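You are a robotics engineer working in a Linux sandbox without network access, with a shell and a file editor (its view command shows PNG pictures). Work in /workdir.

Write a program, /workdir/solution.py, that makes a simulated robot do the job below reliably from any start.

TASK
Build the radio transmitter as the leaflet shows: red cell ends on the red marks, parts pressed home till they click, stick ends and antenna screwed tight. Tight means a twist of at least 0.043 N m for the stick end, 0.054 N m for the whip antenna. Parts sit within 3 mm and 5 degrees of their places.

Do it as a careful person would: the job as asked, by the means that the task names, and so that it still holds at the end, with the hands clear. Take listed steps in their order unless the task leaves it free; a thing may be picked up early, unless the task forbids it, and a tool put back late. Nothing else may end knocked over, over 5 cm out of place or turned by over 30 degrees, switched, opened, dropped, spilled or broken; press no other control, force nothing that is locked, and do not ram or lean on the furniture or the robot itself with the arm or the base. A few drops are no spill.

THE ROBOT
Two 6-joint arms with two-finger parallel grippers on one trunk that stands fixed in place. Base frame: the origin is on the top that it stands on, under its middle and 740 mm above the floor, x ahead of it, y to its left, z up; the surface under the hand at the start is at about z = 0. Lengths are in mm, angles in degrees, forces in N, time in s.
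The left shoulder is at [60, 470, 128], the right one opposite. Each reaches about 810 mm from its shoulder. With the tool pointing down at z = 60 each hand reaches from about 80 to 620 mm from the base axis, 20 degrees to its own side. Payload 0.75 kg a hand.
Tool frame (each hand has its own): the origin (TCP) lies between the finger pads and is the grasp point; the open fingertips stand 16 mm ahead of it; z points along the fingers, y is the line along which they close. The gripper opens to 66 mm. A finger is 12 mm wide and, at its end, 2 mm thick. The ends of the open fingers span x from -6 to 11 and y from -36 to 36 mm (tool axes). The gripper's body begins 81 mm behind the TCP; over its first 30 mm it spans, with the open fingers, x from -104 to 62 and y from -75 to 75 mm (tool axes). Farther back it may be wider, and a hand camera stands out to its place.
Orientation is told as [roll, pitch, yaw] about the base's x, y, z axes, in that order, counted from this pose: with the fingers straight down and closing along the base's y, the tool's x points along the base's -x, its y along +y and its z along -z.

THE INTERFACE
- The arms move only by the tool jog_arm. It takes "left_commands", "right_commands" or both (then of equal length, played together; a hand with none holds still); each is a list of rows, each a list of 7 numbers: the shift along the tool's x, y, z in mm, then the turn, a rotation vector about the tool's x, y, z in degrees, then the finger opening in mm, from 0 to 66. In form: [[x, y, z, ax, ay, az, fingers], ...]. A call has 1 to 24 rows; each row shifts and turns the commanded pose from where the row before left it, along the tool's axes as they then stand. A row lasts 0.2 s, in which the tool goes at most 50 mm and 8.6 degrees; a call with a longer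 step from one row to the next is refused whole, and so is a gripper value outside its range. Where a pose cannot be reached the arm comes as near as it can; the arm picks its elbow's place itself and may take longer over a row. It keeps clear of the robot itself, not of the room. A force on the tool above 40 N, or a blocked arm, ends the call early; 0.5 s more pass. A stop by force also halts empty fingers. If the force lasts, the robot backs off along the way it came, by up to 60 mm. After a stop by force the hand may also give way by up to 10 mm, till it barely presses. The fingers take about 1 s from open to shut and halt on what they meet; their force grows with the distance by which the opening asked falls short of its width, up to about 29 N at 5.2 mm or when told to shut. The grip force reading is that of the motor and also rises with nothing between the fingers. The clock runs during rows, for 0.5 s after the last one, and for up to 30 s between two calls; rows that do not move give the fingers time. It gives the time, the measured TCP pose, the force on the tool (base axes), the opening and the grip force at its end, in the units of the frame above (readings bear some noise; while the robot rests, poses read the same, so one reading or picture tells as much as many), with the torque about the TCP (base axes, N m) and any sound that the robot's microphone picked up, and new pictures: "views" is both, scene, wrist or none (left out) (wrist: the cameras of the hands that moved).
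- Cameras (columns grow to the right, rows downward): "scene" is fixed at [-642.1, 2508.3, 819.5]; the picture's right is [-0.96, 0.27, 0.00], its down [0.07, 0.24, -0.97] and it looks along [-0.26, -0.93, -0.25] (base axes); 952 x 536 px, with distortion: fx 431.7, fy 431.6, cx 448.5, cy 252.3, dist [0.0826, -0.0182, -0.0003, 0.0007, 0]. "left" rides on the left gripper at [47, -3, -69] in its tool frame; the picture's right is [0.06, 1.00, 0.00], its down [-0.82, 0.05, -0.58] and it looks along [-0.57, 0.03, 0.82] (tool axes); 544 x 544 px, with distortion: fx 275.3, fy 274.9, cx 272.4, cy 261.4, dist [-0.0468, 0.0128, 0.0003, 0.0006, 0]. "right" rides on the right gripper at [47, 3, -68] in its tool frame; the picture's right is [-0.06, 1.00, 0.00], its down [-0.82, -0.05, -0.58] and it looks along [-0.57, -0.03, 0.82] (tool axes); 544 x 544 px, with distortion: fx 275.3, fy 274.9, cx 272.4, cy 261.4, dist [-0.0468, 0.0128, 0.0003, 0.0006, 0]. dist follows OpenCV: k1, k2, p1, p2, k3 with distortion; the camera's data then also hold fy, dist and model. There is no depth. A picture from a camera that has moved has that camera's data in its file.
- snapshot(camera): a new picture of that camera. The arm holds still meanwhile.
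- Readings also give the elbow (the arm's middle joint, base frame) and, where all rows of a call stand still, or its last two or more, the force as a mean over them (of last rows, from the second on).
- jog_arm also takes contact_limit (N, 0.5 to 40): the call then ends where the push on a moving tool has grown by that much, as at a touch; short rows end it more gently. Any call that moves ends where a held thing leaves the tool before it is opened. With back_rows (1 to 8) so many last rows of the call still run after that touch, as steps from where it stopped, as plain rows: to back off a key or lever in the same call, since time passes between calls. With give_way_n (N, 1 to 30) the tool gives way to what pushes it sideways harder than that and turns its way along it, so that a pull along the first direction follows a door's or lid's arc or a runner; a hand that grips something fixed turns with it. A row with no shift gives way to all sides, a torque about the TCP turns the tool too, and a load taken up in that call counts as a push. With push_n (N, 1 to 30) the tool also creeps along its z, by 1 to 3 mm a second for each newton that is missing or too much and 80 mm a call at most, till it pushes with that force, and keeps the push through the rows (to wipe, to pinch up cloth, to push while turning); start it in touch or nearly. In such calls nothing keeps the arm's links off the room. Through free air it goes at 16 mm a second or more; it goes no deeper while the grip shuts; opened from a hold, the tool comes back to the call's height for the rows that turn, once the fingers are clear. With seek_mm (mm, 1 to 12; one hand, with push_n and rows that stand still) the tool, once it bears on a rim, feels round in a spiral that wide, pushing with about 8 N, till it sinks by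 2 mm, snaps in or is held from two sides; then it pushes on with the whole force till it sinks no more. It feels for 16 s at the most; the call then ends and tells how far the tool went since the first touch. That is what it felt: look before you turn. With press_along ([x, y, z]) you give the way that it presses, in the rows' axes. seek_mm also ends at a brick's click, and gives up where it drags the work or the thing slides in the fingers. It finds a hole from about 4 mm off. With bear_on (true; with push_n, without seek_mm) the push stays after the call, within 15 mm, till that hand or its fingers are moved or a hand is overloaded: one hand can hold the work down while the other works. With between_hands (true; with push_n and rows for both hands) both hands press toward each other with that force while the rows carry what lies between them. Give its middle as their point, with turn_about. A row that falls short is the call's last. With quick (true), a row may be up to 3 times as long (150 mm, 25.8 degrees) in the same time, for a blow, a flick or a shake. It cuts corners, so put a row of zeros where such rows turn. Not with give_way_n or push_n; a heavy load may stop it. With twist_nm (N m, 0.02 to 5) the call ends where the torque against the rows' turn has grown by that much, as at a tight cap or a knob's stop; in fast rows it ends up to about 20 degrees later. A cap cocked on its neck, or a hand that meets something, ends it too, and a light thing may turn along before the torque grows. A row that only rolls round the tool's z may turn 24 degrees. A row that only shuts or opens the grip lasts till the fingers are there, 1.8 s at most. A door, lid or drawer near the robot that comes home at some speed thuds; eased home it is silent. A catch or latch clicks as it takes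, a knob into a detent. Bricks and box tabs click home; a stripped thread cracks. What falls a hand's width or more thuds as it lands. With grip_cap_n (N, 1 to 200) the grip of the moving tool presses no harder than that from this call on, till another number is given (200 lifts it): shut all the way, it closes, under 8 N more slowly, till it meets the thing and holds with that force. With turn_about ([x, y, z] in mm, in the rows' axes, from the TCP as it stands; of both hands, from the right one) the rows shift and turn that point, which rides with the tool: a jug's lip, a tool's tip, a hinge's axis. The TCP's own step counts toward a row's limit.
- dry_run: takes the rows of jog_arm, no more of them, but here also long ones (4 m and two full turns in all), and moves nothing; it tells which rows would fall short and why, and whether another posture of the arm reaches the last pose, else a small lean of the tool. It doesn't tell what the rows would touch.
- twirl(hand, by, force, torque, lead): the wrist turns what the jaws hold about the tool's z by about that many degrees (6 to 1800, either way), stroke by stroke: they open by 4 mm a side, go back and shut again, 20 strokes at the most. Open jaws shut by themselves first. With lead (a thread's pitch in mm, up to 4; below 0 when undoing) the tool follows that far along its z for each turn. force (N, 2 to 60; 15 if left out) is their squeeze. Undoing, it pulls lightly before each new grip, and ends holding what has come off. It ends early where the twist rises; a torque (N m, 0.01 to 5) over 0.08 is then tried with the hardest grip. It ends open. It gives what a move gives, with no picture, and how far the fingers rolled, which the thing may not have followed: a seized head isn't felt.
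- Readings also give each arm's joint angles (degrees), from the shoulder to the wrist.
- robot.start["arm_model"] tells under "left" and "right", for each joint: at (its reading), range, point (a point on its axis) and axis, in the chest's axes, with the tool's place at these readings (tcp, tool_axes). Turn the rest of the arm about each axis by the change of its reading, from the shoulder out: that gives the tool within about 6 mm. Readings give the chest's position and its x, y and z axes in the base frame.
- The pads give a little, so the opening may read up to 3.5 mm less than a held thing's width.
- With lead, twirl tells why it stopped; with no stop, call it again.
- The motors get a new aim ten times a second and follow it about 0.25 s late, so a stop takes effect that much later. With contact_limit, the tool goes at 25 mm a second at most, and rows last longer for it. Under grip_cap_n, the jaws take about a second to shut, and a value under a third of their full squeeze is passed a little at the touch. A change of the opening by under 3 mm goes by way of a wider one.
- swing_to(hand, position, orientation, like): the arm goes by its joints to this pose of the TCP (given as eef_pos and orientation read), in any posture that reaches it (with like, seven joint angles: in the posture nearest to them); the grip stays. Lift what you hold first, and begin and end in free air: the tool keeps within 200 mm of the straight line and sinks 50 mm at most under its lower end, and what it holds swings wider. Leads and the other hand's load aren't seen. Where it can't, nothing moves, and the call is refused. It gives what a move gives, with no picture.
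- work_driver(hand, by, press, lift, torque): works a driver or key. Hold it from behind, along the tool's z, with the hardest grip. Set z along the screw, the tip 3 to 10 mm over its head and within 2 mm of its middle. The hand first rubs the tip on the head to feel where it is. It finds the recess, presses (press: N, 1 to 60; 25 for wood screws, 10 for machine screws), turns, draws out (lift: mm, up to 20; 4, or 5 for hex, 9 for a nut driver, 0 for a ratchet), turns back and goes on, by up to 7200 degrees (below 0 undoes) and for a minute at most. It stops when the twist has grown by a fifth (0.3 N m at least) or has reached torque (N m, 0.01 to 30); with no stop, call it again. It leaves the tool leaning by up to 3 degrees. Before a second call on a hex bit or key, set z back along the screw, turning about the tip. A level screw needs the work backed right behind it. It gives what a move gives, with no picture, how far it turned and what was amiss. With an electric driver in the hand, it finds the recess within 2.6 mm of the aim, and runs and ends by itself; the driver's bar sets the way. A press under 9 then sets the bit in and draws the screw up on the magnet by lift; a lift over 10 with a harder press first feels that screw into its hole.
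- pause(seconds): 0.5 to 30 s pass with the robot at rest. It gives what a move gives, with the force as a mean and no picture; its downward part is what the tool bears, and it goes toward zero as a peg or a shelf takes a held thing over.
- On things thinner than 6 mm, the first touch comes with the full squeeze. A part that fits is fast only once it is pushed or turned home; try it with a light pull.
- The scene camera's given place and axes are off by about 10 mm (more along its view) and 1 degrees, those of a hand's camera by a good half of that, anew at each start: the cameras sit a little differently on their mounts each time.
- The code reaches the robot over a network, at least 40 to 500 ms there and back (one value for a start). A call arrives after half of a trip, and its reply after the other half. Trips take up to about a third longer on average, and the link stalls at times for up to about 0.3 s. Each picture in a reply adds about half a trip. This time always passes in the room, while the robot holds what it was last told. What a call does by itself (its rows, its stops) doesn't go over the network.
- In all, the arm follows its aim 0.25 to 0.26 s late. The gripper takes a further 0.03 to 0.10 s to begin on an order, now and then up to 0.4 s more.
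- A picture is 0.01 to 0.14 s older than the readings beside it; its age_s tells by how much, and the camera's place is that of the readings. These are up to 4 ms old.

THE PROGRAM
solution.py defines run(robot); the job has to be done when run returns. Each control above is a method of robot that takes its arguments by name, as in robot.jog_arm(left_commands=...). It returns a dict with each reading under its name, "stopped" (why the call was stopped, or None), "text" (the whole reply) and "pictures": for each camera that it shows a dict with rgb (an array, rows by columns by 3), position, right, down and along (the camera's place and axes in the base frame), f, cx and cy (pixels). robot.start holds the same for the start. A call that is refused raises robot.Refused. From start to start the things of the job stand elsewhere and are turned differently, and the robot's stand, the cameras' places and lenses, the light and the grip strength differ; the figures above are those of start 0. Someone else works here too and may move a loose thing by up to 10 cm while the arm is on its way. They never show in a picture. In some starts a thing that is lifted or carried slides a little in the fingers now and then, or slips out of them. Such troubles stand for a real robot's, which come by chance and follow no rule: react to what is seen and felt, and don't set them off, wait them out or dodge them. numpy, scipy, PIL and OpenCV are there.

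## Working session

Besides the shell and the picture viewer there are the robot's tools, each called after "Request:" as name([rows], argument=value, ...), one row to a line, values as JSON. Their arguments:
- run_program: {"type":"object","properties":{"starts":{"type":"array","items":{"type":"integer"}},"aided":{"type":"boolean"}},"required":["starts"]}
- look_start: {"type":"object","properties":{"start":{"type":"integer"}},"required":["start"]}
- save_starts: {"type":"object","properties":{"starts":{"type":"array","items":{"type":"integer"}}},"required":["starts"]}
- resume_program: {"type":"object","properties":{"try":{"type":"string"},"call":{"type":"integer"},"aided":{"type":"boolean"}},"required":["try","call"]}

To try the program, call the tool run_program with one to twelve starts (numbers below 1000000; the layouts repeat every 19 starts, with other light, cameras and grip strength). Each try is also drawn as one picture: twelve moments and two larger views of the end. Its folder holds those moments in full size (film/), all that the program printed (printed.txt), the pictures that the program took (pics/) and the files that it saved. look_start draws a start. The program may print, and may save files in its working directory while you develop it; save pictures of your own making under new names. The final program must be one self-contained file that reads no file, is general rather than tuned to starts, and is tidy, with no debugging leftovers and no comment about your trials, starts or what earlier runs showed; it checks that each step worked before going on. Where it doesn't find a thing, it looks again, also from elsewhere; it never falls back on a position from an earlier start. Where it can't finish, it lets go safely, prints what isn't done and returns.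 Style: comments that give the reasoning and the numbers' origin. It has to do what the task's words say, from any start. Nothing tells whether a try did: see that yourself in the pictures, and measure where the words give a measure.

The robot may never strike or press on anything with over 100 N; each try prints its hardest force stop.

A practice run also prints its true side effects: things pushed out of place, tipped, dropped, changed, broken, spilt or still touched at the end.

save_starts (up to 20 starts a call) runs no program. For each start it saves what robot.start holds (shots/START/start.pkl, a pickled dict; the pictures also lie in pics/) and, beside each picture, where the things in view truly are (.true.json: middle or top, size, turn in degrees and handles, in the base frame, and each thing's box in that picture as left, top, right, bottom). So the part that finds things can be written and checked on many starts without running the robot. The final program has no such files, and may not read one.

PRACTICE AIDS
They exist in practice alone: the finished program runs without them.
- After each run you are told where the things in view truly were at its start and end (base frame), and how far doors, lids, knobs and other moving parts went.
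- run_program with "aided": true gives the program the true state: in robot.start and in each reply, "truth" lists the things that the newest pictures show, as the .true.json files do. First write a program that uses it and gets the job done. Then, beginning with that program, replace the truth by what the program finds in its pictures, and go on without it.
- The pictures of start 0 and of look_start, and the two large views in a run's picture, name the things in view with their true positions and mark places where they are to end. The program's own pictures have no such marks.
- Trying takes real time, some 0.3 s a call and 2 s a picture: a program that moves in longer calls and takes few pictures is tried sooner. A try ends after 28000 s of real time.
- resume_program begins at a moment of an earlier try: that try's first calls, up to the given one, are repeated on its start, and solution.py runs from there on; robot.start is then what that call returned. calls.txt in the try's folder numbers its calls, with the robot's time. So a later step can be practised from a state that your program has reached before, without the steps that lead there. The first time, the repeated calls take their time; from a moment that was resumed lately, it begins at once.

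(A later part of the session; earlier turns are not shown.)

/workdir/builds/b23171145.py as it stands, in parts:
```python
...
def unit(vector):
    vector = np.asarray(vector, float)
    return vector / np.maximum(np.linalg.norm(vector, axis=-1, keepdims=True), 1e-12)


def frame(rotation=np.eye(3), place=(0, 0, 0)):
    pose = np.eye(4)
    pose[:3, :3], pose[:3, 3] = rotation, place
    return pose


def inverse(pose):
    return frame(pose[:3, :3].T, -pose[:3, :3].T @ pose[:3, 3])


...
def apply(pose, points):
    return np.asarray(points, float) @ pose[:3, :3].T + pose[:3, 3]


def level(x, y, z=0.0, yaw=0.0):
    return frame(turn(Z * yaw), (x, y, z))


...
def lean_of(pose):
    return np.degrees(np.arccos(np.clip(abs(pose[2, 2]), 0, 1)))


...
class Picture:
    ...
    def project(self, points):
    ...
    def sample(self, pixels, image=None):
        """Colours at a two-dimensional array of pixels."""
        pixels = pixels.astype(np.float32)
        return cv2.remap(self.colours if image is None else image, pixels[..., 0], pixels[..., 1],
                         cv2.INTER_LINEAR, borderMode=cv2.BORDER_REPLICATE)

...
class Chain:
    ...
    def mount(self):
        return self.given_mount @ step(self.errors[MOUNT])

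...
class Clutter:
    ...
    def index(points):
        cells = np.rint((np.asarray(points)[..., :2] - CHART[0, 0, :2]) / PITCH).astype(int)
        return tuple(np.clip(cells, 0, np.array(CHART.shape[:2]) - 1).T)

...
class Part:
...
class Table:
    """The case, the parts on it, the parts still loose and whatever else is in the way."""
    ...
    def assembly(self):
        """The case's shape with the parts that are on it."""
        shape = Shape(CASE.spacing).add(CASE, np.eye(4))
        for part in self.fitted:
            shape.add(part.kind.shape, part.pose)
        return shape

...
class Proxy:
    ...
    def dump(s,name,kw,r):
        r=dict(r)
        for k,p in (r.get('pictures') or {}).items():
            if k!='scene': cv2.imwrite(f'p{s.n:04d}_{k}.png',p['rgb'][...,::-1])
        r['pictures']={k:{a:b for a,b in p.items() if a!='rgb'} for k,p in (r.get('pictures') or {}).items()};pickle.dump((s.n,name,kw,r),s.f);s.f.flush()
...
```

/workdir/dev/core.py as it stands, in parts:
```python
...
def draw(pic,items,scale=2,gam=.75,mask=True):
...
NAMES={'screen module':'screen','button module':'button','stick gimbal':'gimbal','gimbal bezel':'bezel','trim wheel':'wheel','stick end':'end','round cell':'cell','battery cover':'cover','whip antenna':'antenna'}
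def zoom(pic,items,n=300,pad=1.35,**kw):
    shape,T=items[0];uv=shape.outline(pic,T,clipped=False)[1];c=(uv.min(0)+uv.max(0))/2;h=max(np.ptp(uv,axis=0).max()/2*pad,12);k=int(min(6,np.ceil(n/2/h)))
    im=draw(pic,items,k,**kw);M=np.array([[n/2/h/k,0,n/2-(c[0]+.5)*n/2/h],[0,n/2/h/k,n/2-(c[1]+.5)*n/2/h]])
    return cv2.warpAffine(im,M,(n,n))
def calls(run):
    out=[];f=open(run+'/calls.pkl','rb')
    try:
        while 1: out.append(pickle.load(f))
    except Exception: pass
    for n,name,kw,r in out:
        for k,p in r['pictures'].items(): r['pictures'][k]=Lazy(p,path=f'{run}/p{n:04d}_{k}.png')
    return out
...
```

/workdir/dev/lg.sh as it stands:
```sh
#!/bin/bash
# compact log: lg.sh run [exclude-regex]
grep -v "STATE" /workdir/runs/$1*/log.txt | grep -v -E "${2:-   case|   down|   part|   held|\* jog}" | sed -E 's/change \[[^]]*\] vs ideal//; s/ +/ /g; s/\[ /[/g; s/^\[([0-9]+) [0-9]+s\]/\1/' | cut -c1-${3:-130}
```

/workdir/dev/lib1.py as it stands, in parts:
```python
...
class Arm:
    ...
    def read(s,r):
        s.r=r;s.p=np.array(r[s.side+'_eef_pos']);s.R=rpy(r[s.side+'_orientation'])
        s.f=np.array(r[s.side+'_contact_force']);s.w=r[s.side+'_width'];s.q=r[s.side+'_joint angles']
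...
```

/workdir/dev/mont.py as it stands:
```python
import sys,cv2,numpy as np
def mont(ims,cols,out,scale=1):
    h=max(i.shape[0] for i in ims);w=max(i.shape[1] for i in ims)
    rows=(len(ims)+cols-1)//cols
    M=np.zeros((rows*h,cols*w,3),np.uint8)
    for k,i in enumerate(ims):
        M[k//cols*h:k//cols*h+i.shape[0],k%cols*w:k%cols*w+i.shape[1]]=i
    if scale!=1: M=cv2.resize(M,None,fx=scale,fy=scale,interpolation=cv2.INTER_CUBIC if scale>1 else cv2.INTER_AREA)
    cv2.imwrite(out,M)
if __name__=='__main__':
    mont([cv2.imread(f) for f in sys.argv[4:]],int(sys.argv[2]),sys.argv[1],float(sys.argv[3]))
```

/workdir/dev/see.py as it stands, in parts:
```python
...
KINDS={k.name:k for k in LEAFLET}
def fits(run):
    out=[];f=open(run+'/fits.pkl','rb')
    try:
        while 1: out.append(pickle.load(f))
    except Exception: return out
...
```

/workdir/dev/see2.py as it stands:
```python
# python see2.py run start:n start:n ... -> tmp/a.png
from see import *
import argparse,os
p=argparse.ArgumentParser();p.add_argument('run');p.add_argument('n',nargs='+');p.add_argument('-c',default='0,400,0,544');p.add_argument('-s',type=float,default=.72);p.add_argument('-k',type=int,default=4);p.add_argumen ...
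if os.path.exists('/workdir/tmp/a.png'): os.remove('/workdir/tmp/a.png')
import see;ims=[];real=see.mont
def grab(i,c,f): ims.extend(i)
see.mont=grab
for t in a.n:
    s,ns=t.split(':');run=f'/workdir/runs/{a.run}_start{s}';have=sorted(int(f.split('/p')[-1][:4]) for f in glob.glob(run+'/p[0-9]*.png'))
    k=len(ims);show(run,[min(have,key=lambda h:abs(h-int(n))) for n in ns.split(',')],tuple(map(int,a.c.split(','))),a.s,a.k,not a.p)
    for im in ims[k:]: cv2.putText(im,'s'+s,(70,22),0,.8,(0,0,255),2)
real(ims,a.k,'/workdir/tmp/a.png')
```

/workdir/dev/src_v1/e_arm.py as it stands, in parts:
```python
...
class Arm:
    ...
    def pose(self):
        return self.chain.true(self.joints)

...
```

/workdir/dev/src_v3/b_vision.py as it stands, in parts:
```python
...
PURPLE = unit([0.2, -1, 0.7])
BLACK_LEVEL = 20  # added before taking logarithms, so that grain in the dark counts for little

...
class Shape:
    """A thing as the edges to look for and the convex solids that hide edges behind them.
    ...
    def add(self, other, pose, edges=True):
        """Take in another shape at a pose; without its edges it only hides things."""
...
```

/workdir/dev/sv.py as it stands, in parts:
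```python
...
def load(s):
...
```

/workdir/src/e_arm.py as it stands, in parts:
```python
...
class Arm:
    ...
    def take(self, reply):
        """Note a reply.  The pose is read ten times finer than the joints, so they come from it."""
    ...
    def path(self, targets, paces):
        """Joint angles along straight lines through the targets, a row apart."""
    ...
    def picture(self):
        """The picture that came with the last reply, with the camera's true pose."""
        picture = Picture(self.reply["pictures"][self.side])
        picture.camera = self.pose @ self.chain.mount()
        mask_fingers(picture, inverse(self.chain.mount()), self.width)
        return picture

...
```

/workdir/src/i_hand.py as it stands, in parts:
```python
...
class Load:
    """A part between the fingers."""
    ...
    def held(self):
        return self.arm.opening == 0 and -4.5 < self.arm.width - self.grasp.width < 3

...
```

```bash
cd /workdir; bash dev/lg.sh 022_start38 "   case|\* jog_arm None ..head" 170 | awk '$1>=62 && $1<=165' | cut -c1-150 | head -120
```

```text
63 LEFT AT screen 0.92 161.16 [-0.21 -0.3 20.94 -0.37 0.65 0.06]
63 DONE screen True snap
63 PLAN button [220.33 -310.28] right 270 0 0.10 [78. 59.] 180.00
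65 part 0.81 56.38 [0.89 -1.2 0.04 0.01 0.01 5.03]
68 down [0.37 0.24 0.06]
70 held 0.76 50.13 [-0.08 -0.65 0.71 -0.45 0.23 -0.09] w 14.80
71 held 0.58 38.24 [-0.12 -1.07 0.36 -0.82 0.28 0.07] w 14.80
71 seen offset [-0.31 1.32 47.39 -0.38 -0.07 -0.13]
72 held 0.67 43.65 [0.18 1.16 0.82 4.04 -0.33 0.17] w 14.80
72 seen offset [-0.01 2.61 33.62 5.14 -0.5 0.08]
73 SLID
73 held 0.64 42.18 [-0.33 5.01 0.43 14.61 0.62 0.67] w 14.80
73 seen offset [0.13 2.86 32.63 10.59 0.76 0.63]
74 held 0.56 36.08 [-0.39 4.07 0.49 12.55 0.85 0.98] w 14.80
74 seen offset [0.79 -0.53 34.2 -2.12 0.29 0.52]
75 peck [-0.49 0.8 28.22 0.15 0.14 0.04]
76 lower to 23.22 [0.48 -0.27 28.18 -0.25 -0.15 -0.2 ] F [-2.8 -1.5 12.9]
77 held 0.68 44.32 [-0.44 3.39 0.29 11.03 0.98 1.18] w 14.80
77 seen offset [0.41 -1.16 28.13 -1.83 0.01 -0.01]
77 BLOCKED button 28.35
79 held 0.64 41.37 [-0.47 3.55 0.36 11.36 1.06 1.07] w 14.80
79 seen offset [0.49 0.69 33.63 0.18 0.01 -0.37]
80 peck [0.05 -0.67 28.57 -0.14 -0.06 0.25]
81 lower to 23.57 [0.32 -0.81 28.28 -0.23 -0.17 -0.23] F [-0.1 -0.4 10. ]
82 held 0.65 42.46 [-0.46 3.63 0.43 11.38 0.96 1.36] w 14.80
82 seen offset [0.22 -0.7 28.38 -0.23 -0.24 -0.03]
82 BLOCKED button 28.44
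84 held 0.51 33.41 [-0.62 4.29 0.66 12.75 1.31 1.33] w 14.80
84 seen offset [0.78 0.07 36.08 1.34 0.28 0.15]
85 peck [0.12 0.1 28.56 -0.21 0.31 -0.03]
86 lower to 23.56 [0.27 -0.01 28.59 -0.22 0.01 -0.06] F [-2.7 -1.9 10.5]
87 held 0.67 42.99 [-0.43 3.25 0.37 10.48 0.97 1.17] w 14.80
87 seen offset [0.29 -1.13 28.2 -2.49 -0.29 -0.19]
87 BLOCKED button 28.55
89 held 0.54 34.99 [-0.31 3.89 0.55 11.85 0.7 1.04] w 14.80
89 seen offset [-1.31 2.4 32.56 1.69 0.03 -0.08]
90 held 0.49 31.79 [0.1 4.71 0.8 13.58 -0.07 -0.2 ] w 14.80
90 seen offset [-1.31 -0.65 35.5 1.88 -1.05 -1.32]
91 held 0.57 37.34 [-0.07 5.76 1.21 15.82 0.23 0.26] w 14.80
91 seen offset [0.72 1.54 33.6 2.05 0.1 0.34]
92 peck [0.65 -0.26 28.46 -0.09 0.39 0.18]
93 lower to 23.46 [0.6 -0.36 28.67 -0.08 0.29 0.01] F [1.4 3.8 1.2]
94 held 0.64 42.01 [-0.12 5.32 1.12 14.86 0.32 0.53] w 14.80
94 seen offset [0.5 -0.65 28.85 -1.01 0.41 0.16]
94 BLOCKED button 29.03
96 held 0.55 36.29 [-0.52 4.31 0.62 12.73 1.07 1.25] w 14.80
96 seen offset [0.97 -1.31 36.44 -2.3 0.62 0.5 ]
97 held 0.54 35.19 [-0.51 4.2 0.63 12.66 1.07 1.13] w 14.80
97 seen offset [0.06 -0.19 34.41 -0.18 0.07 -0.03]
98 peck [-0.24 0.82 28.36 0.32 0.06 -0.02]
99 lower to 23.36 [0.54 0.13 28.2 -0.37 0.18 0.36] F [-2.1 -2.4 12.7]
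100 held 0.65 42.03 [-0.5 2.84 0.18 9.62 1.09 0.95] w 14.80
100 seen offset [0.45 -1.42 27.95 -3.45 0.22 0.19]
100 BLOCKED button 28.40
101 TROUBLE the button does not go into its place
102 SLID
102 held 0.73 48.36 [-0.13 -0.69 0.88 -0.84 0.4 -0.01] w 14.80
104 lower to 2.12 [0.34 1.24 0.92 0.23 -0.13 0.39] F [-0.2 -0.6 1. ]
105 lower to -2.58 [0. -0.83 -0.13 -0.28 -0.05 -0.2 ] F [-2.8 -3.7 27.2]
110 find case 0.98 296.08
125 spare stick end 0.25 [441. -374.]
125 SURVEY 14 14 cover 451,-29,82 0.92; bezel 103,90,79 0.62; bezel 317,243,61 0.49; gimbal 177,244,11 0.97; gimbal 497,280,4 0.92; cell 226,-6,-113 0
125 PLAN button [165.72 -283.95] right 270 0 0.08 [78. 59.] 180.00
126 part 0.87 60.07 [0.14 0.07 -0. 0. -0.02 179.53]
126 PLAN button [165.56 -283.94] right 90 0 0.08 [78. 59.] 0.00
127 part 0.87 59.72 [0.16 0.12 -0.02 -0. -0. 0.35]
130 down [0.8 0.02 0.12]
132 held 0.72 49.25 [0.09 -0.54 0.49 0.61 -0.33 0.17] w 14.80
133 held 0.54 36.87 [0.14 -0.35 0.43 0.46 -0.41 0.27] w 14.80
133 seen offset [-0.02 -2.02 46.53 -0.27 0.06 -0.42]
134 SLID
134 held 0.76 48.91 [0.24 -2.68 -1.66 -8.43 -0.52 0.53] w 14.80
134 seen offset [0.04 -2.28 32.57 -8.68 -0.03 0.28]
135 held 0.63 40.13 [-0.02 -1.49 -1.53 -6.14 -0.24 0.11] w 14.80
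135 seen offset [0.56 1.23 31.74 1.9 0.27 -0.09]
136 held 0.58 37.33 [0.09 -1.65 -1.42 -6.21 -0.44 0.22] w 14.80
136 seen offset [0.19 -0.09 34.48 0.08 -0.2 -0.09]
137 peck [-0.27 0.54 28.78 0.08 -0.1 -0.08]
138 lower to 23.78 [-0.04 0.16 25.69 0.08 -0. 0.04] F [1.1 2.9 3.3]
139 lower to 20.69 [-0.14 0.06 25.09 0.08 -0. 0.04] F [-0.5 0.2 4.8]
140 held 0.39 22.92 [0.36 -2.06 -1.68 -6.48 -0.81 0.9 ] w 14.80
140 seen offset [0.11 -0.79 24.55 -0.21 -0.47 0.54]
140 ENTERED button 0 24.64
141 press 10 [397. -27.4 38.18] F [5.9 7.6 6.9] 
142 press 18 [396.98 -27.6 37.17] F [7.1 7.5 11. ] 
143 * jog_arm None ['heard: snap']
143 press 25 [396.34 -29.12 33.2 ] F [7.9 11.2 17.4] snap
146 LEFT AT button 0.72 46.89 [-0.13 -0.6 19.78 0.63 0.33 -0.65]
146 DONE button True snap
146 PLAN button [372.47 -213.84] right 270 0 9.01 relay [180. 45.] 180.00
147 part 0.86 59.79 [0.27 0.25 0.02 0.01 -0.01 179.41]
147 PLAN button [372.19 -213.6 ] right 90 0 9.01 relay [180. 45.] 0.00
148 part 0.85 58.74 [0.01 0.02 0.01 0.01 -0. -0.35]
151 down [0.83 0.28 0.22]
153 held 0.81 54.17 [0.17 -0.08 0.15 0.12 -0.46 0.31] w 14.80
154 held 0.78 52.34 [0.08 -0.07 0.14 0.01 -0.27 0.06] w 14.80
156 lower to 0.68 [-0.2 -0.32 0.77 -0.01 0.06 0.12] F [0.9 1.5 1.3]
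157 lower to -2.73 [-0.25 -0.26 -0.42 0.09 -0.04 0.13] F [0. 1.3 13.2]
160 part 0.78 54.88 [0.04 -0.03 -0. -0.01 -0. -0.73]
160 PLAN button [179.79 44.71] left 270 0 0.01 [-78. 59.] 180.00
162 part 0.04 2.79 [-9.07 -0.97 0. 0.01 -0.01 137.82]
163 part 0.00 0.00 [7.76 12.19 0.01 0.01 -0. 75.24]
163 TROUBLE the button is not where it was
164 find case 0.95 300.11
```

```bash
cd /workdir/dev; python see2.py 022 38:70,71,72,73,77,133,134,140 -c 120,280,200,350 -s 2.5 -k 4; python - <<'E'
from core import *
C=calls('/workdir/runs/022_start38')
for n,name,kw,r in C:
    if n in(70,71,160,162): print(n,[ (t['name'],t) for t in r['truth'] if 'button' in t['name']])
E
```

```text
70 [('button module', {'name': 'button module', 'centre': [212.0, -308.0, 54.0], 'size': [16.0, 14.0, 27.0], 'yaw': 172.0, 'tilt': 0, 'foot_top_z': [40.0, 67.0]}), ('button module', {'name': 'button module', 'centre': [364.0, -212.0, 14.0], 'size': [16.0, 14.0, 27.0], 'yaw': -86.0, 'tilt': 0, 'foot_top_z': [0.0, 27.0]})]
71 [('button module', {'name': 'button module', 'centre': [384.0, -27.0, 61.0], 'size': [16.0, 14.0, 27.0], 'yaw': 90.0, 'tilt': 1, 'foot_top_z': [47.0, 75.0]}), ('button module', {'name': 'button module', 'centre': [364.0, -212.0, 14.0], 'size': [16.0, 14.0, 27.0], 'yaw': -86.0, 'tilt': 0, 'foot_top_z': [0.0, 27.0]})]
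160 [('button module', {'name': 'button module', 'centre': [172.0, 46.0, 14.0], 'size': [16.0, 14.0, 27.0], 'yaw': 0.0, 'tilt': 0, 'foot_top_z': [0.0, 27.0]})]
162 [('button module', {'name': 'button module', 'centre': [222.0, 122.0, 14.0], 'size': [16.0, 14.0, 27.0], 'yaw': 1.0, 'tilt': 0, 'foot_top_z': [0.0, 27.0]})]
```

View /workdir/tmp/a.png

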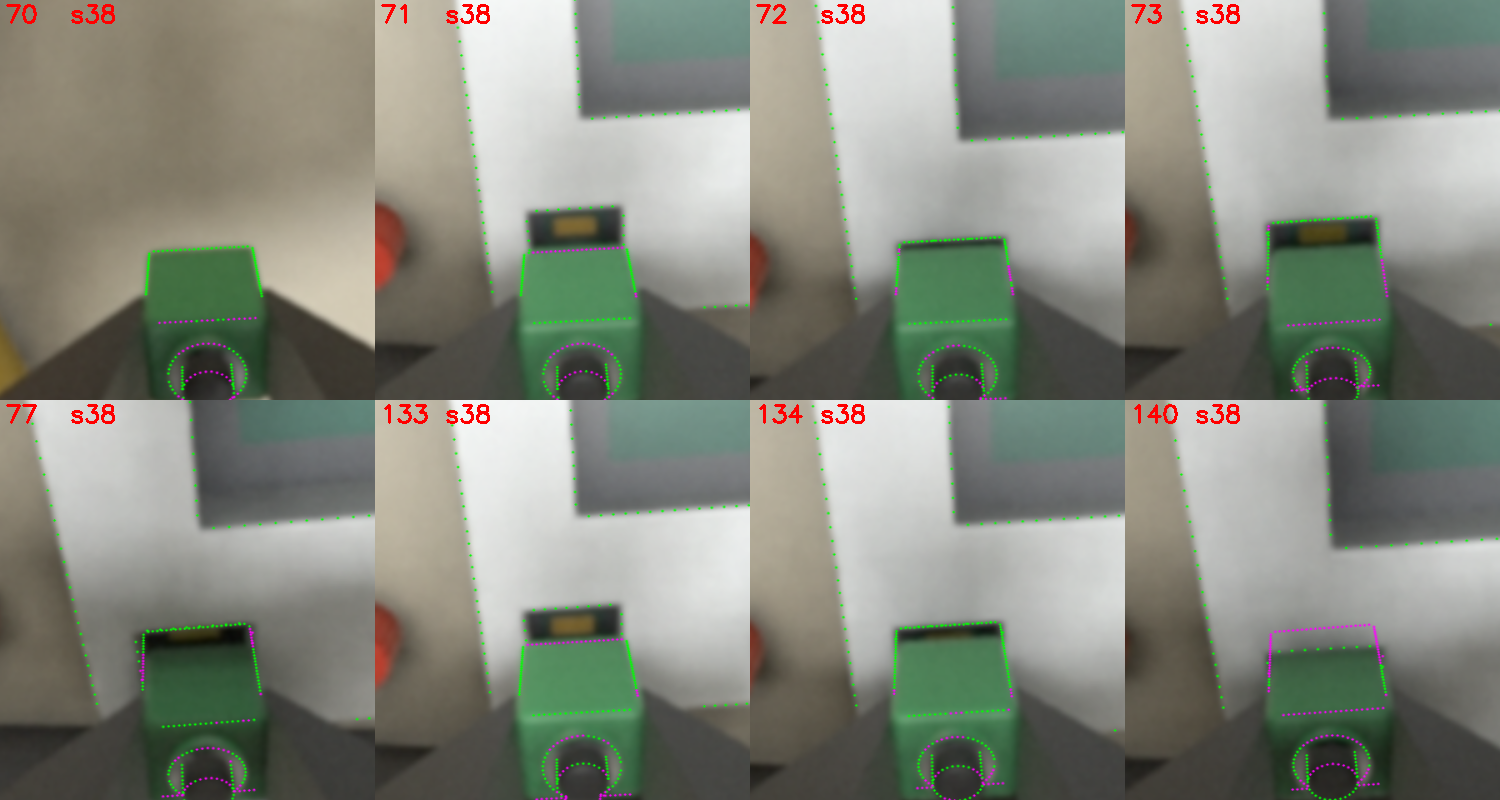

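```bash
cd /workdir/dev; cat > held.py <<'E'
# offline replay of the held-part measurements against the truth
from see import *
import os
TN={v:k for k,v in NAMES.items()};TN['stick end']='stick end'
def state(run,n=None):
    fs=sorted(glob.glob(run+'/state*.pkl'),key=lambda f:int(f.split('state')[-1][:-4]))
    if n is not None: fs=[f for f in fs if int(f.split('state')[-1][:-4])<=n] or fs[:1]
    u=pickle.Unpickler(open(fs[-1],'rb'));u.persistent_load=({k.name:k for k in LEAFLET}|{str(i):s for i,s in enumerate(STANCES)}).get
    _m.the_proxy=lambda:None
    return u.load()
def say(*a): pass
def keep(*a): pass
def seqs(run):
    C={c[0]:c for c in calls(run)};F=fits(run);job=state(run,0);arms={a.side:a for a in job.arms};out=[];cur=None
    for f in F:
        if f[1]=='pick': cur=None
        if f[1]=='held':
            if cur is None: cur=[];out.append(cur)
            case=[g for g in F if g[0]==f[0] and g[1]=='case']
            cur.append(dict(n=f[0],side=f[2],kind=KINDS[f[3]],fit=f[4],reply=C[f[0]][3],case=case[0] if case else None,arm=arms[f[2]]))
    return out
def versus(d,T):
    """T: part in camera frame. returns own tilt, true tilt, error relative to the case (x,y,z)"""
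    arm=d['arm'];cam=arm.pose@arm.chain.mount();W=cam@T;k=d['kind'];tr=d['reply']['truth']
    mid=apply(W,Z*k.top/2);c=[t for t in tr if t['name']==TN[k.name]]
    if not c: return lean_of(W),np.nan,np.full(3,np.nan)
    t=min(c,key=lambda t:np.linalg.norm(t['centre']-mid));ct=[t for t in tr if 'case' in t['name']]
    if d['case'] is None or not ct: return lean_of(W),t['tilt'],np.full(3,np.nan)
    P=level(*ct[0]['centre'][:2],0,ct[0]['yaw'])@level(0,-6)
    return lean_of(W),t['tilt'],apply(inverse(d['case'][4])@T,Z*k.top/2)-apply(inverse(P),t['centre'])
if __name__=='__main__':
  for run in sorted(glob.glob('/workdir/runs/'+sys.argv[1]+'*')):
    for s in seqs(run):
        o=[]
        for d in s:
            d['arm'].take(d['reply']);a,b,e=versus(d,d['fit']);o.append((d['n'],a,b,e))
        if max(abs(a-b) for _,a,b,_ in o)>2.5 or max(b for _,a,b,_ in o)>3.5: print(run[-2:],s[0]['kind'].name,s[0]['n'],' '.join('%.0f/%s'%(a,b) for _,a,b,_ in o))
E
python held.py 022
```

```text
Traceback (most recent call last):
  File "/workdir/dev/held.py", line 33, in <module>
    for s in seqs(run):
             ~~~~^^^^^
  File "/workdir/dev/held.py", line 14, in seqs
    C={c[0]:c for c in calls(run)};F=fits(run);job=state(run,0);arms={a.side:a for a in job.arms};out=[];cur=None
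                                                   ~~~~~^^^^^^^
  File "/workdir/dev/held.py", line 9, in state
    _m.the_proxy=lambda:None
    ^^
NameError: name '_m' is not defined
```

```bash
cd /workdir/dev; sed -i "s/    _m.the_proxy=lambda:None/    sys.modules['prog'].the_proxy=lambda:DUMMY/; s/^def say(\*a): pass/class DUMMY: Refused=KeyError\nimport core\ndef say(*a): pass/; s/^def keep(\*a): pass/def keep(*a): pass\ncore.say=say;core.keep=keep/" held.py; python held.py 022
```

```text
38 button 70 0/0 0/1 5/1 11/4 2/14 2/13 0/11 0/11 1/11 2/13 2/10 2/12 2/14 1/16 2/15 0/13 3/13 10/10
38 button 132 1/0 0/1 9/1 2/8 0/6 1/6
39 button 71 1/0 0/1 2/1 1/3 0/2 1/4 0/3 1/4 0/3 2/3 1/1 1/1
39 button 104 0/0 0/0 1/0 0/1 19/1 20/20 4/0 1/4 1/5
39 cover 222 1/0 1/0 1/1 1/0 0/0 3/0 3/4 1/1 0/1 1/1 0/0 0/1 2/2 0/1 0/0 1/1 0/0 0/0 1/1 1/2
40 cell 180 1/3 0/3 0/3 1/3
42 gimbal 233 0/0 0/0 0/0 2/1 1/2 2/4 0/3 2/3 0/1 1/1 0/1 0/1
43 cell 200 1/95 0/94 0/95 0/94
45 button 89 1/0 0/1 1/1 4/0 2/4 5/3 5/8 3/3 3/6 18/9 26/27 0/1 2/2
45 cell 218 1/0 1/1 0/1 0/2 1/1 1/3 0/2 0/2 5/2 2/3
46 cell 233 0/1 1/1 0/1 1/1 3/4 0/1 0/2 0/1
```

```bash
cd /workdir/dev; cat > held2.py <<'E'
from held import *
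from multiprocessing import Pool
def replay(run):
    rows=[]
    for s in seqs(run):
        arm,kind=s[0]['arm'],s[0]['kind'];load=Load.__new__(Load);load.kind,load.arm=kind,arm;load.check=lambda:None
        load.pose=load.gripped=arm.chain.mount()@s[0]['fit']
        for i,d in enumerate(s):
            arm.take(d['reply']);pic=arm.picture();shape=None;g=load.gripped
            if d['case'] is not None:
                t=Table();t.fitted=[Part(KINDS[k],P) for k,P in d['case'][3]]
                shape=Shape(kind.shape.spacing).add(kind.shape,np.eye(4)).add(t.assembly(),inverse(inverse(arm.chain.mount())@load.pose)@d['case'][4],edges=False)
            sup=[];core.say=lambda *a:sup.append(a[1]) if 'held' in a[0] else None
            load.see(pic,shape);T=inverse(arm.chain.mount())@load.pose;a,b,e=versus(d,T)
            # the tilt that truth tells includes a cell's roll
            rows.append((run[-2:],kind.name,d['n'],i,a,b,*e,sup[-1],g is not load.gripped,T))
    return rows
if __name__=='__main__':
    R=sum(Pool(2).map(replay,sorted(sum((glob.glob('/workdir/runs/'+r+'*') for r in sys.argv[1:]),[]))),[]);pickle.dump(R,open('/workdir/tmp/held.pkl','wb'))
    for k in KINDS:
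        r=[x for x in R if x[1]==k and not (k=='cell' and x[5]>30)]
        if not r: continue
        A=np.array([x[4:11] for x in r],float);dt=abs(A[:,0]-A[:,1])
        print('%-10s n %3d tilt err mean %.2f >2.5: %2d  xy rms %.2f z mean %.2f sd %.2f support %.2f p10 %.2f slid %d'%(k,len(r),np.nanmean(dt),(dt>2.5).sum(),np.sqrt(np.nanmean(A[:,2]**2+A[:,3]**2)),np.nanmean(A[:,4]),np.nanstd(A[:,4]),A[:,5].mean(),np.percentile(A[:,5],10),A[:,6].sum()),' '.join('%s:%d%s'%(x[0],x[2],'S'*x[10]) for x in r if abs(x[4]-x[5])>2.5 or x[10])[:230])
E
time python held2.py 022; cd ..; python - <<'E'
p='src/b_vision.py';s=open(p).read()
a=s.index('RED = ');b=s.index('BLACK_LEVEL')
s=s[:a]+'''# Hues sum to zero, so that a mere change from light to dark does not count for them.
RED = unit([1, -0.5, -0.5])
GREEN = unit([-0.7, 1, -0.3])
YELLOW = unit([0.6, 0.4, -1])
BLUE = unit([-1, 0, 1])
PURPLE = unit([0.25, -1, 0.75])
'''+s[b:]
open(p,'w').write(s)
E
cd dev; python held2.py 022
```

```text
multiprocessing.pool.RemoteTraceback: 
"""
Traceback (most recent call last):
  File "/workdir/dev/held2.py", line 14, in replay
    load.see(pic,shape);T=inverse(arm.chain.mount())@load.pose;a,b,e=versus(d,T)
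    ~~~~~~~~^^^^^^^^^^^
  File "/workdir/src/i_hand.py", line 80, in see
    say('   held', fit.support, fit.votes, 'change', gap(self.pose, inverse(tool) @ fit.pose), 'vs ideal', gap(inverse(self.grasp.tool), inverse(tool) @ fit.pose), 'w', self.arm.width)  # DEV
                                                                                                                       ^^^^^^^^^^
AttributeError: 'Load' object has no attribute 'grasp'
"""

The above exception was the direct cause of the following exception:

Traceback (most recent call last):
  File "/workdir/dev/held2.py", line 19, in <module>
    R=sum(Pool(2).map(replay,sorted(sum((glob.glob('/workdir/runs/'+r+'*') for r in sys.argv[1:]),[]))),[]);pickle.dump(R,open('/workdir/tmp/held.pkl','wb'))
          ~~~~~~~~~~~^^^^^^^^^^^^^^^^^^^^^^^^^^^^^^^^^^^^^^^^^^^^^^^^^^^^^^^^^^^^^^^^^^^^^^^^^^^^^^^^^^
AttributeError: 'Load' object has no attribute 'grasp'

real	0m0.631s
user	0m0.825s
sys	0m0.121s
multiprocessing.pool.RemoteTraceback: 
"""
Traceback (most recent call last):
  File "/workdir/dev/held2.py", line 14, in replay
    load.see(pic,shape);T=inverse(arm.chain.mount())@load.pose;a,b,e=versus(d,T)
    ~~~~~~~~^^^^^^^^^^^
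  File "/workdir/src/i_hand.py", line 80, in see
    say('   held', fit.support, fit.votes, 'change', gap(self.pose, inverse(tool) @ fit.pose), 'vs ideal', gap(inverse(self.grasp.tool), inverse(tool) @ fit.pose), 'w', self.arm.width)  # DEV
                                                                                                                       ^^^^^^^^^^
AttributeError: 'Load' object has no attribute 'grasp'
"""

The above exception was the direct cause of the following exception:

Traceback (most recent call last):
  File "/workdir/dev/held2.py", line 19, in <module>
    R=sum(Pool(2).map(replay,sorted(sum((glob.glob('/workdir/runs/'+r+'*') for r in sys.argv[1:]),[]))),[]);pickle.dump(R,open('/workdir/tmp/held.pkl','wb'))
          ~~~~~~~~~~~^^^^^^^^^^^^^^^^^^^^^^^^^^^^^^^^^^^^^^^^^^^^^^^^^^^^^^^^^^^^^^^^^^^^^^^^^^^^^^^^^^
AttributeError: 'Load' object has no attribute 'grasp'
```

```bash
cd /workdir/dev; sed -i "s/load.check=lambda:None/load.check=lambda:None;load.grasp=Grasp(kind,arm,0,0)/" held2.py; time python held2.py 022 2>&1 | tail -12
```

```text
screen     n  58 tilt err mean 0.41 >2.5:  0  xy rms 0.59 z mean 0.57 sd 0.29 support 0.86 p10 0.80 slid 2 40:53S 41:53S
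button     n 138 tilt err mean 0.76 >2.5:  1  xy rms 1.11 z mean -0.00 sd 0.53 support 0.71 p10 0.56 slid 1 38:94S 38:140
wheel      n  94 tilt err mean 0.55 >2.5:  0  xy rms 0.92 z mean 0.03 sd 0.41 support 0.90 p10 0.85 slid 0 
cell       n 129 tilt err mean 0.75 >2.5:  3  xy rms 0.94 z mean -0.04 sd 0.78 support 0.64 p10 0.50 slid 3 40:180 40:182S 40:187 42:161S 46:237S
cover      n  30 tilt err mean 0.51 >2.5:  0  xy rms 4.15 z mean -0.78 sd 2.18 support 0.85 p10 0.65 slid 5 39:233S 39:235S 39:262S 39:264S 42:206S
gimbal     n  26 tilt err mean 0.65 >2.5:  1  xy rms 1.04 z mean 0.18 sd 0.55 support 0.68 p10 0.55 slid 2 42:236S 42:242S
bezel      n  20 tilt err mean 0.29 >2.5:  0  xy rms 1.01 z mean -0.01 sd 0.42 support 0.72 p10 0.65 slid 0 
stick end  n  19 tilt err mean 0.77 >2.5:  0  xy rms 0.70 z mean -0.01 sd 0.81 support 0.89 p10 0.80 slid 0 
antenna    n  17 tilt err mean 0.89 >2.5:  0  xy rms 0.61 z mean 0.43 sd 0.39 support 0.86 p10 0.78 slid 0 
real	0m16.924s
user	0m31.541s
sys	0m1.015s
```

```bash
cd /workdir/dev; cat > held3.py <<'E'
from held import *
R=pickle.load(open('/workdir/tmp/held.pkl','rb'));ims=[];cache={}
for t in sys.argv[2:]:
    s,ns=t.split(':');run=f'/workdir/runs/{sys.argv[1]}_start{s}';S=[d for q in seqs(run) for d in q]
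    for n in map(int,ns.split(',')):
        d=[d for d in S if d['n']==n][0];r=[x for x in R if x[0]==s[-2:] and x[2]==n][0];d['arm'].take(d['reply']);pic=d['arm'].picture()
        im=zoom(pic,[(d['kind'].shape,r[-1])],380,1.25,mask=False) if d['kind'] is not COVER else cv2.resize(draw(pic,[(COVER.shape,r[-1])],2,mask=False)[:900,94:994],(380,380),interpolation=cv2.INTER_AREA)
        cv2.putText(im,'%s:%d t%.0f/%s s%.2f'%(s,n,r[4],r[5],r[9]),(3,16),0,.55,(0,0,255),2);cv2.putText(im,'%.1f %.1f %.1f'%r[6:9],(3,36),0,.55,(0,0,255),2);ims.append(im)
mont(ims,4,'/workdir/tmp/a.png')
E
rm -f ../tmp/a.png; python held3.py 022 40:52,53,180,182 42:160,161,206,236 46:237 39:233,235,262
```

```text
(no output)
```

View /workdir/tmp/a.png

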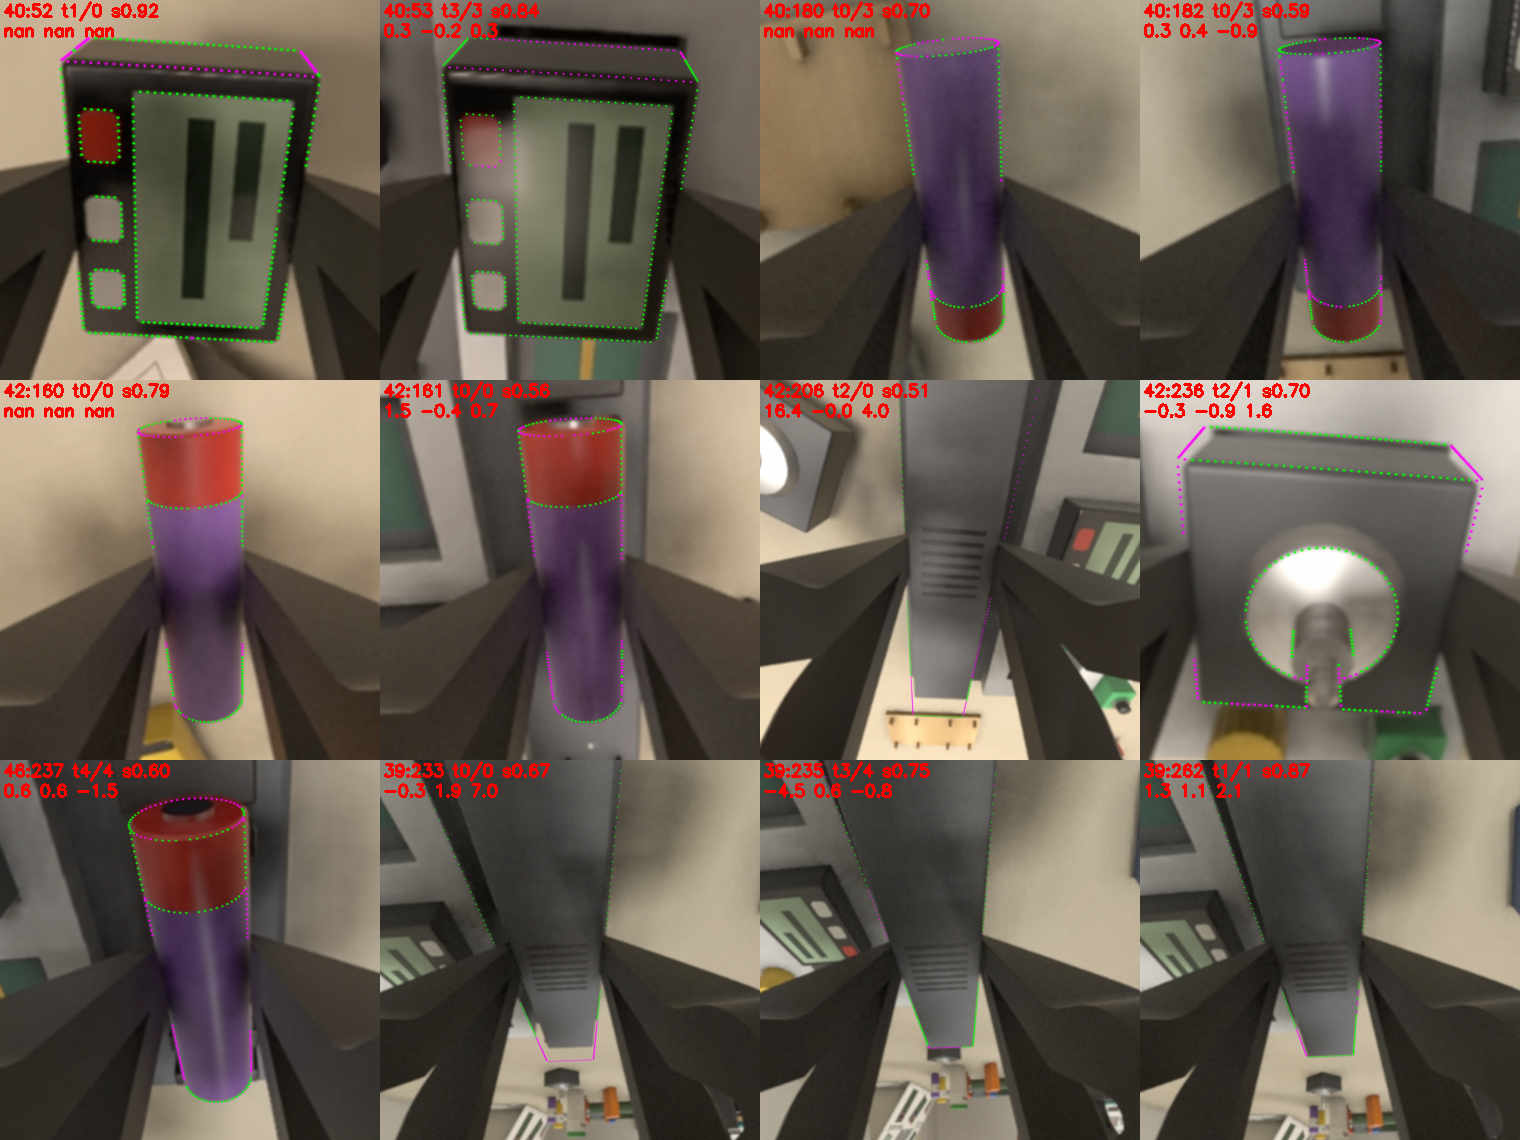

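```bash
cd /workdir; for t in 40:53 41:53 46:237 42:160 42:179 46:182 45:207 38:265; do grep -A1 "^\[${t#*:} .*SLID" runs/022_start${t%:*}/log.txt | tail -1 | sed -E "s/ +/ /g; s/^/$t /"; done; cd dev; cat > /tmp/g.py <<'E'
import sys;sys.path.insert(0,'/workdir/dev')
from held import *
ims=[]
for s,n in((42,196),(39,222),(42,197)):
    d=[d for q in seqs(f'/workdir/runs/022_start{s}') for d in q if d['n']==n][0];d['arm'].take(d['reply']);pic=d['arm'].picture()
    P=np.mgrid[-25:25:.1,-18:18:.1,21.1:21.2][...,0].transpose(1,2,0);im=pic.sample(pic.project(apply(d['fit'],P)));ims.append(np.clip(im[...,::-1]*1.5,0,255).astype(np.uint8))
    g=im.mean(2);pr=g[:,130:230].mean(1);pr=pr-ndimage.gaussian_filter1d(pr,25);from scipy.signal import find_peaks,peak_widths
    k=find_peaks(-pr,prominence=8)[0];print(k/10-25,peak_widths(-pr,k)[0]/10)
    q=g[k].mean(0)-g[np.r_[k[:-1]+k[1:]]//2].mean(0);w=np.flatnonzero(q<q.min()/2);print(w[[0,-1]]/10-18)
mont(ims,3,'/workdir/tmp/a.png')
E
rm -f ../tmp/a.png; python /tmp/g.py
```

```text
40:53 [53 284s] held 0.82 200.48 change [-0.6 -0.16 -6.74 -0.36 2.7 -0.02] vs ideal [ 0.05 -0.1 -6.06 -0.15 2.83 0.04] w 32.70
41:53 [53 303s] held 0.84 213.31 change [-0.01 -0.44 -4.51 -1.98 0.06 -0.04] vs ideal [-0.08 -0.11 -4.39 -2.05 0.24 0.16] w 42.80
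46:237 [237 908s] held 0.63 62.91 change [ 0.17 0.05 -0.01 -0. -2.02 0.02] vs ideal [-1.48 0.18 -0.67 0.01 -0.66 0.07] w 16.20
42:160 [160 642s] held 0.85 97.07 change [ 1.17 -0.05 0.48 0. -0.36 0.02] vs ideal [ 1.26 -0.05 1.36 0. -0.36 0.02] w 16.20
42:179 [179 704s] held 0.56 59.42 change [-0.12 0.29 -2.2 0.01 1.03 0.17] vs ideal [-0. 0.38 -0.77 -0.02 1.72 0.04] w 16.20
46:182 [182 691s] held 0.71 71.54 change [-0.22 0.35 0.04 0. -0.7 -0.14] vs ideal [ 1.1 0.33 -1.35 0. -0.52 -0.2 ] w 16.20
45:207 [207 859s] held 0.51 50.17 change [ 0.9 -0.06 1.34 0.01 -1.08 0.2 ] vs ideal [ 0.93 -0.1 2.22 0.02 -2.09 0.49] w 16.20
38:265 [265 1032s] held 0.73 67.81 change [ 0.01 0.29 -0.03 0.06 -0.01 -0.88] vs ideal [-0.71 0.34 0.48 0.05 -0.82 -0.72] w 16.10
[-13.   -8.9  -4.8  -0.8   3.3   7.4  11.5] [1.61 1.66 1.7  1.68 1.71 1.76 1.62]
[-10.1  10. ]
[-12.4  -8.3  -4.1  -0.1   4.    8.1  12.2] [1.82 1.93 1.93 1.97 2.07 2.03 2.1 ]
[-10.    9.9]Traceback (most recent call last):
  File "/tmp/g.py", line 5, in <module>
    d=[d for q in seqs(f'/workdir/runs/022_start{s}') for d in q if d['n']==n][0];d['arm'].take(d['reply']);pic=d['arm'].picture()
      ~~~~~~~~~~~~~~~~~~~~~~~~~~~~~~~~~~~~~~~~~~~~~~~~~~~~~~~~~~~~~~~~~~~~~~~~^^^
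IndexError: list index out of range
```

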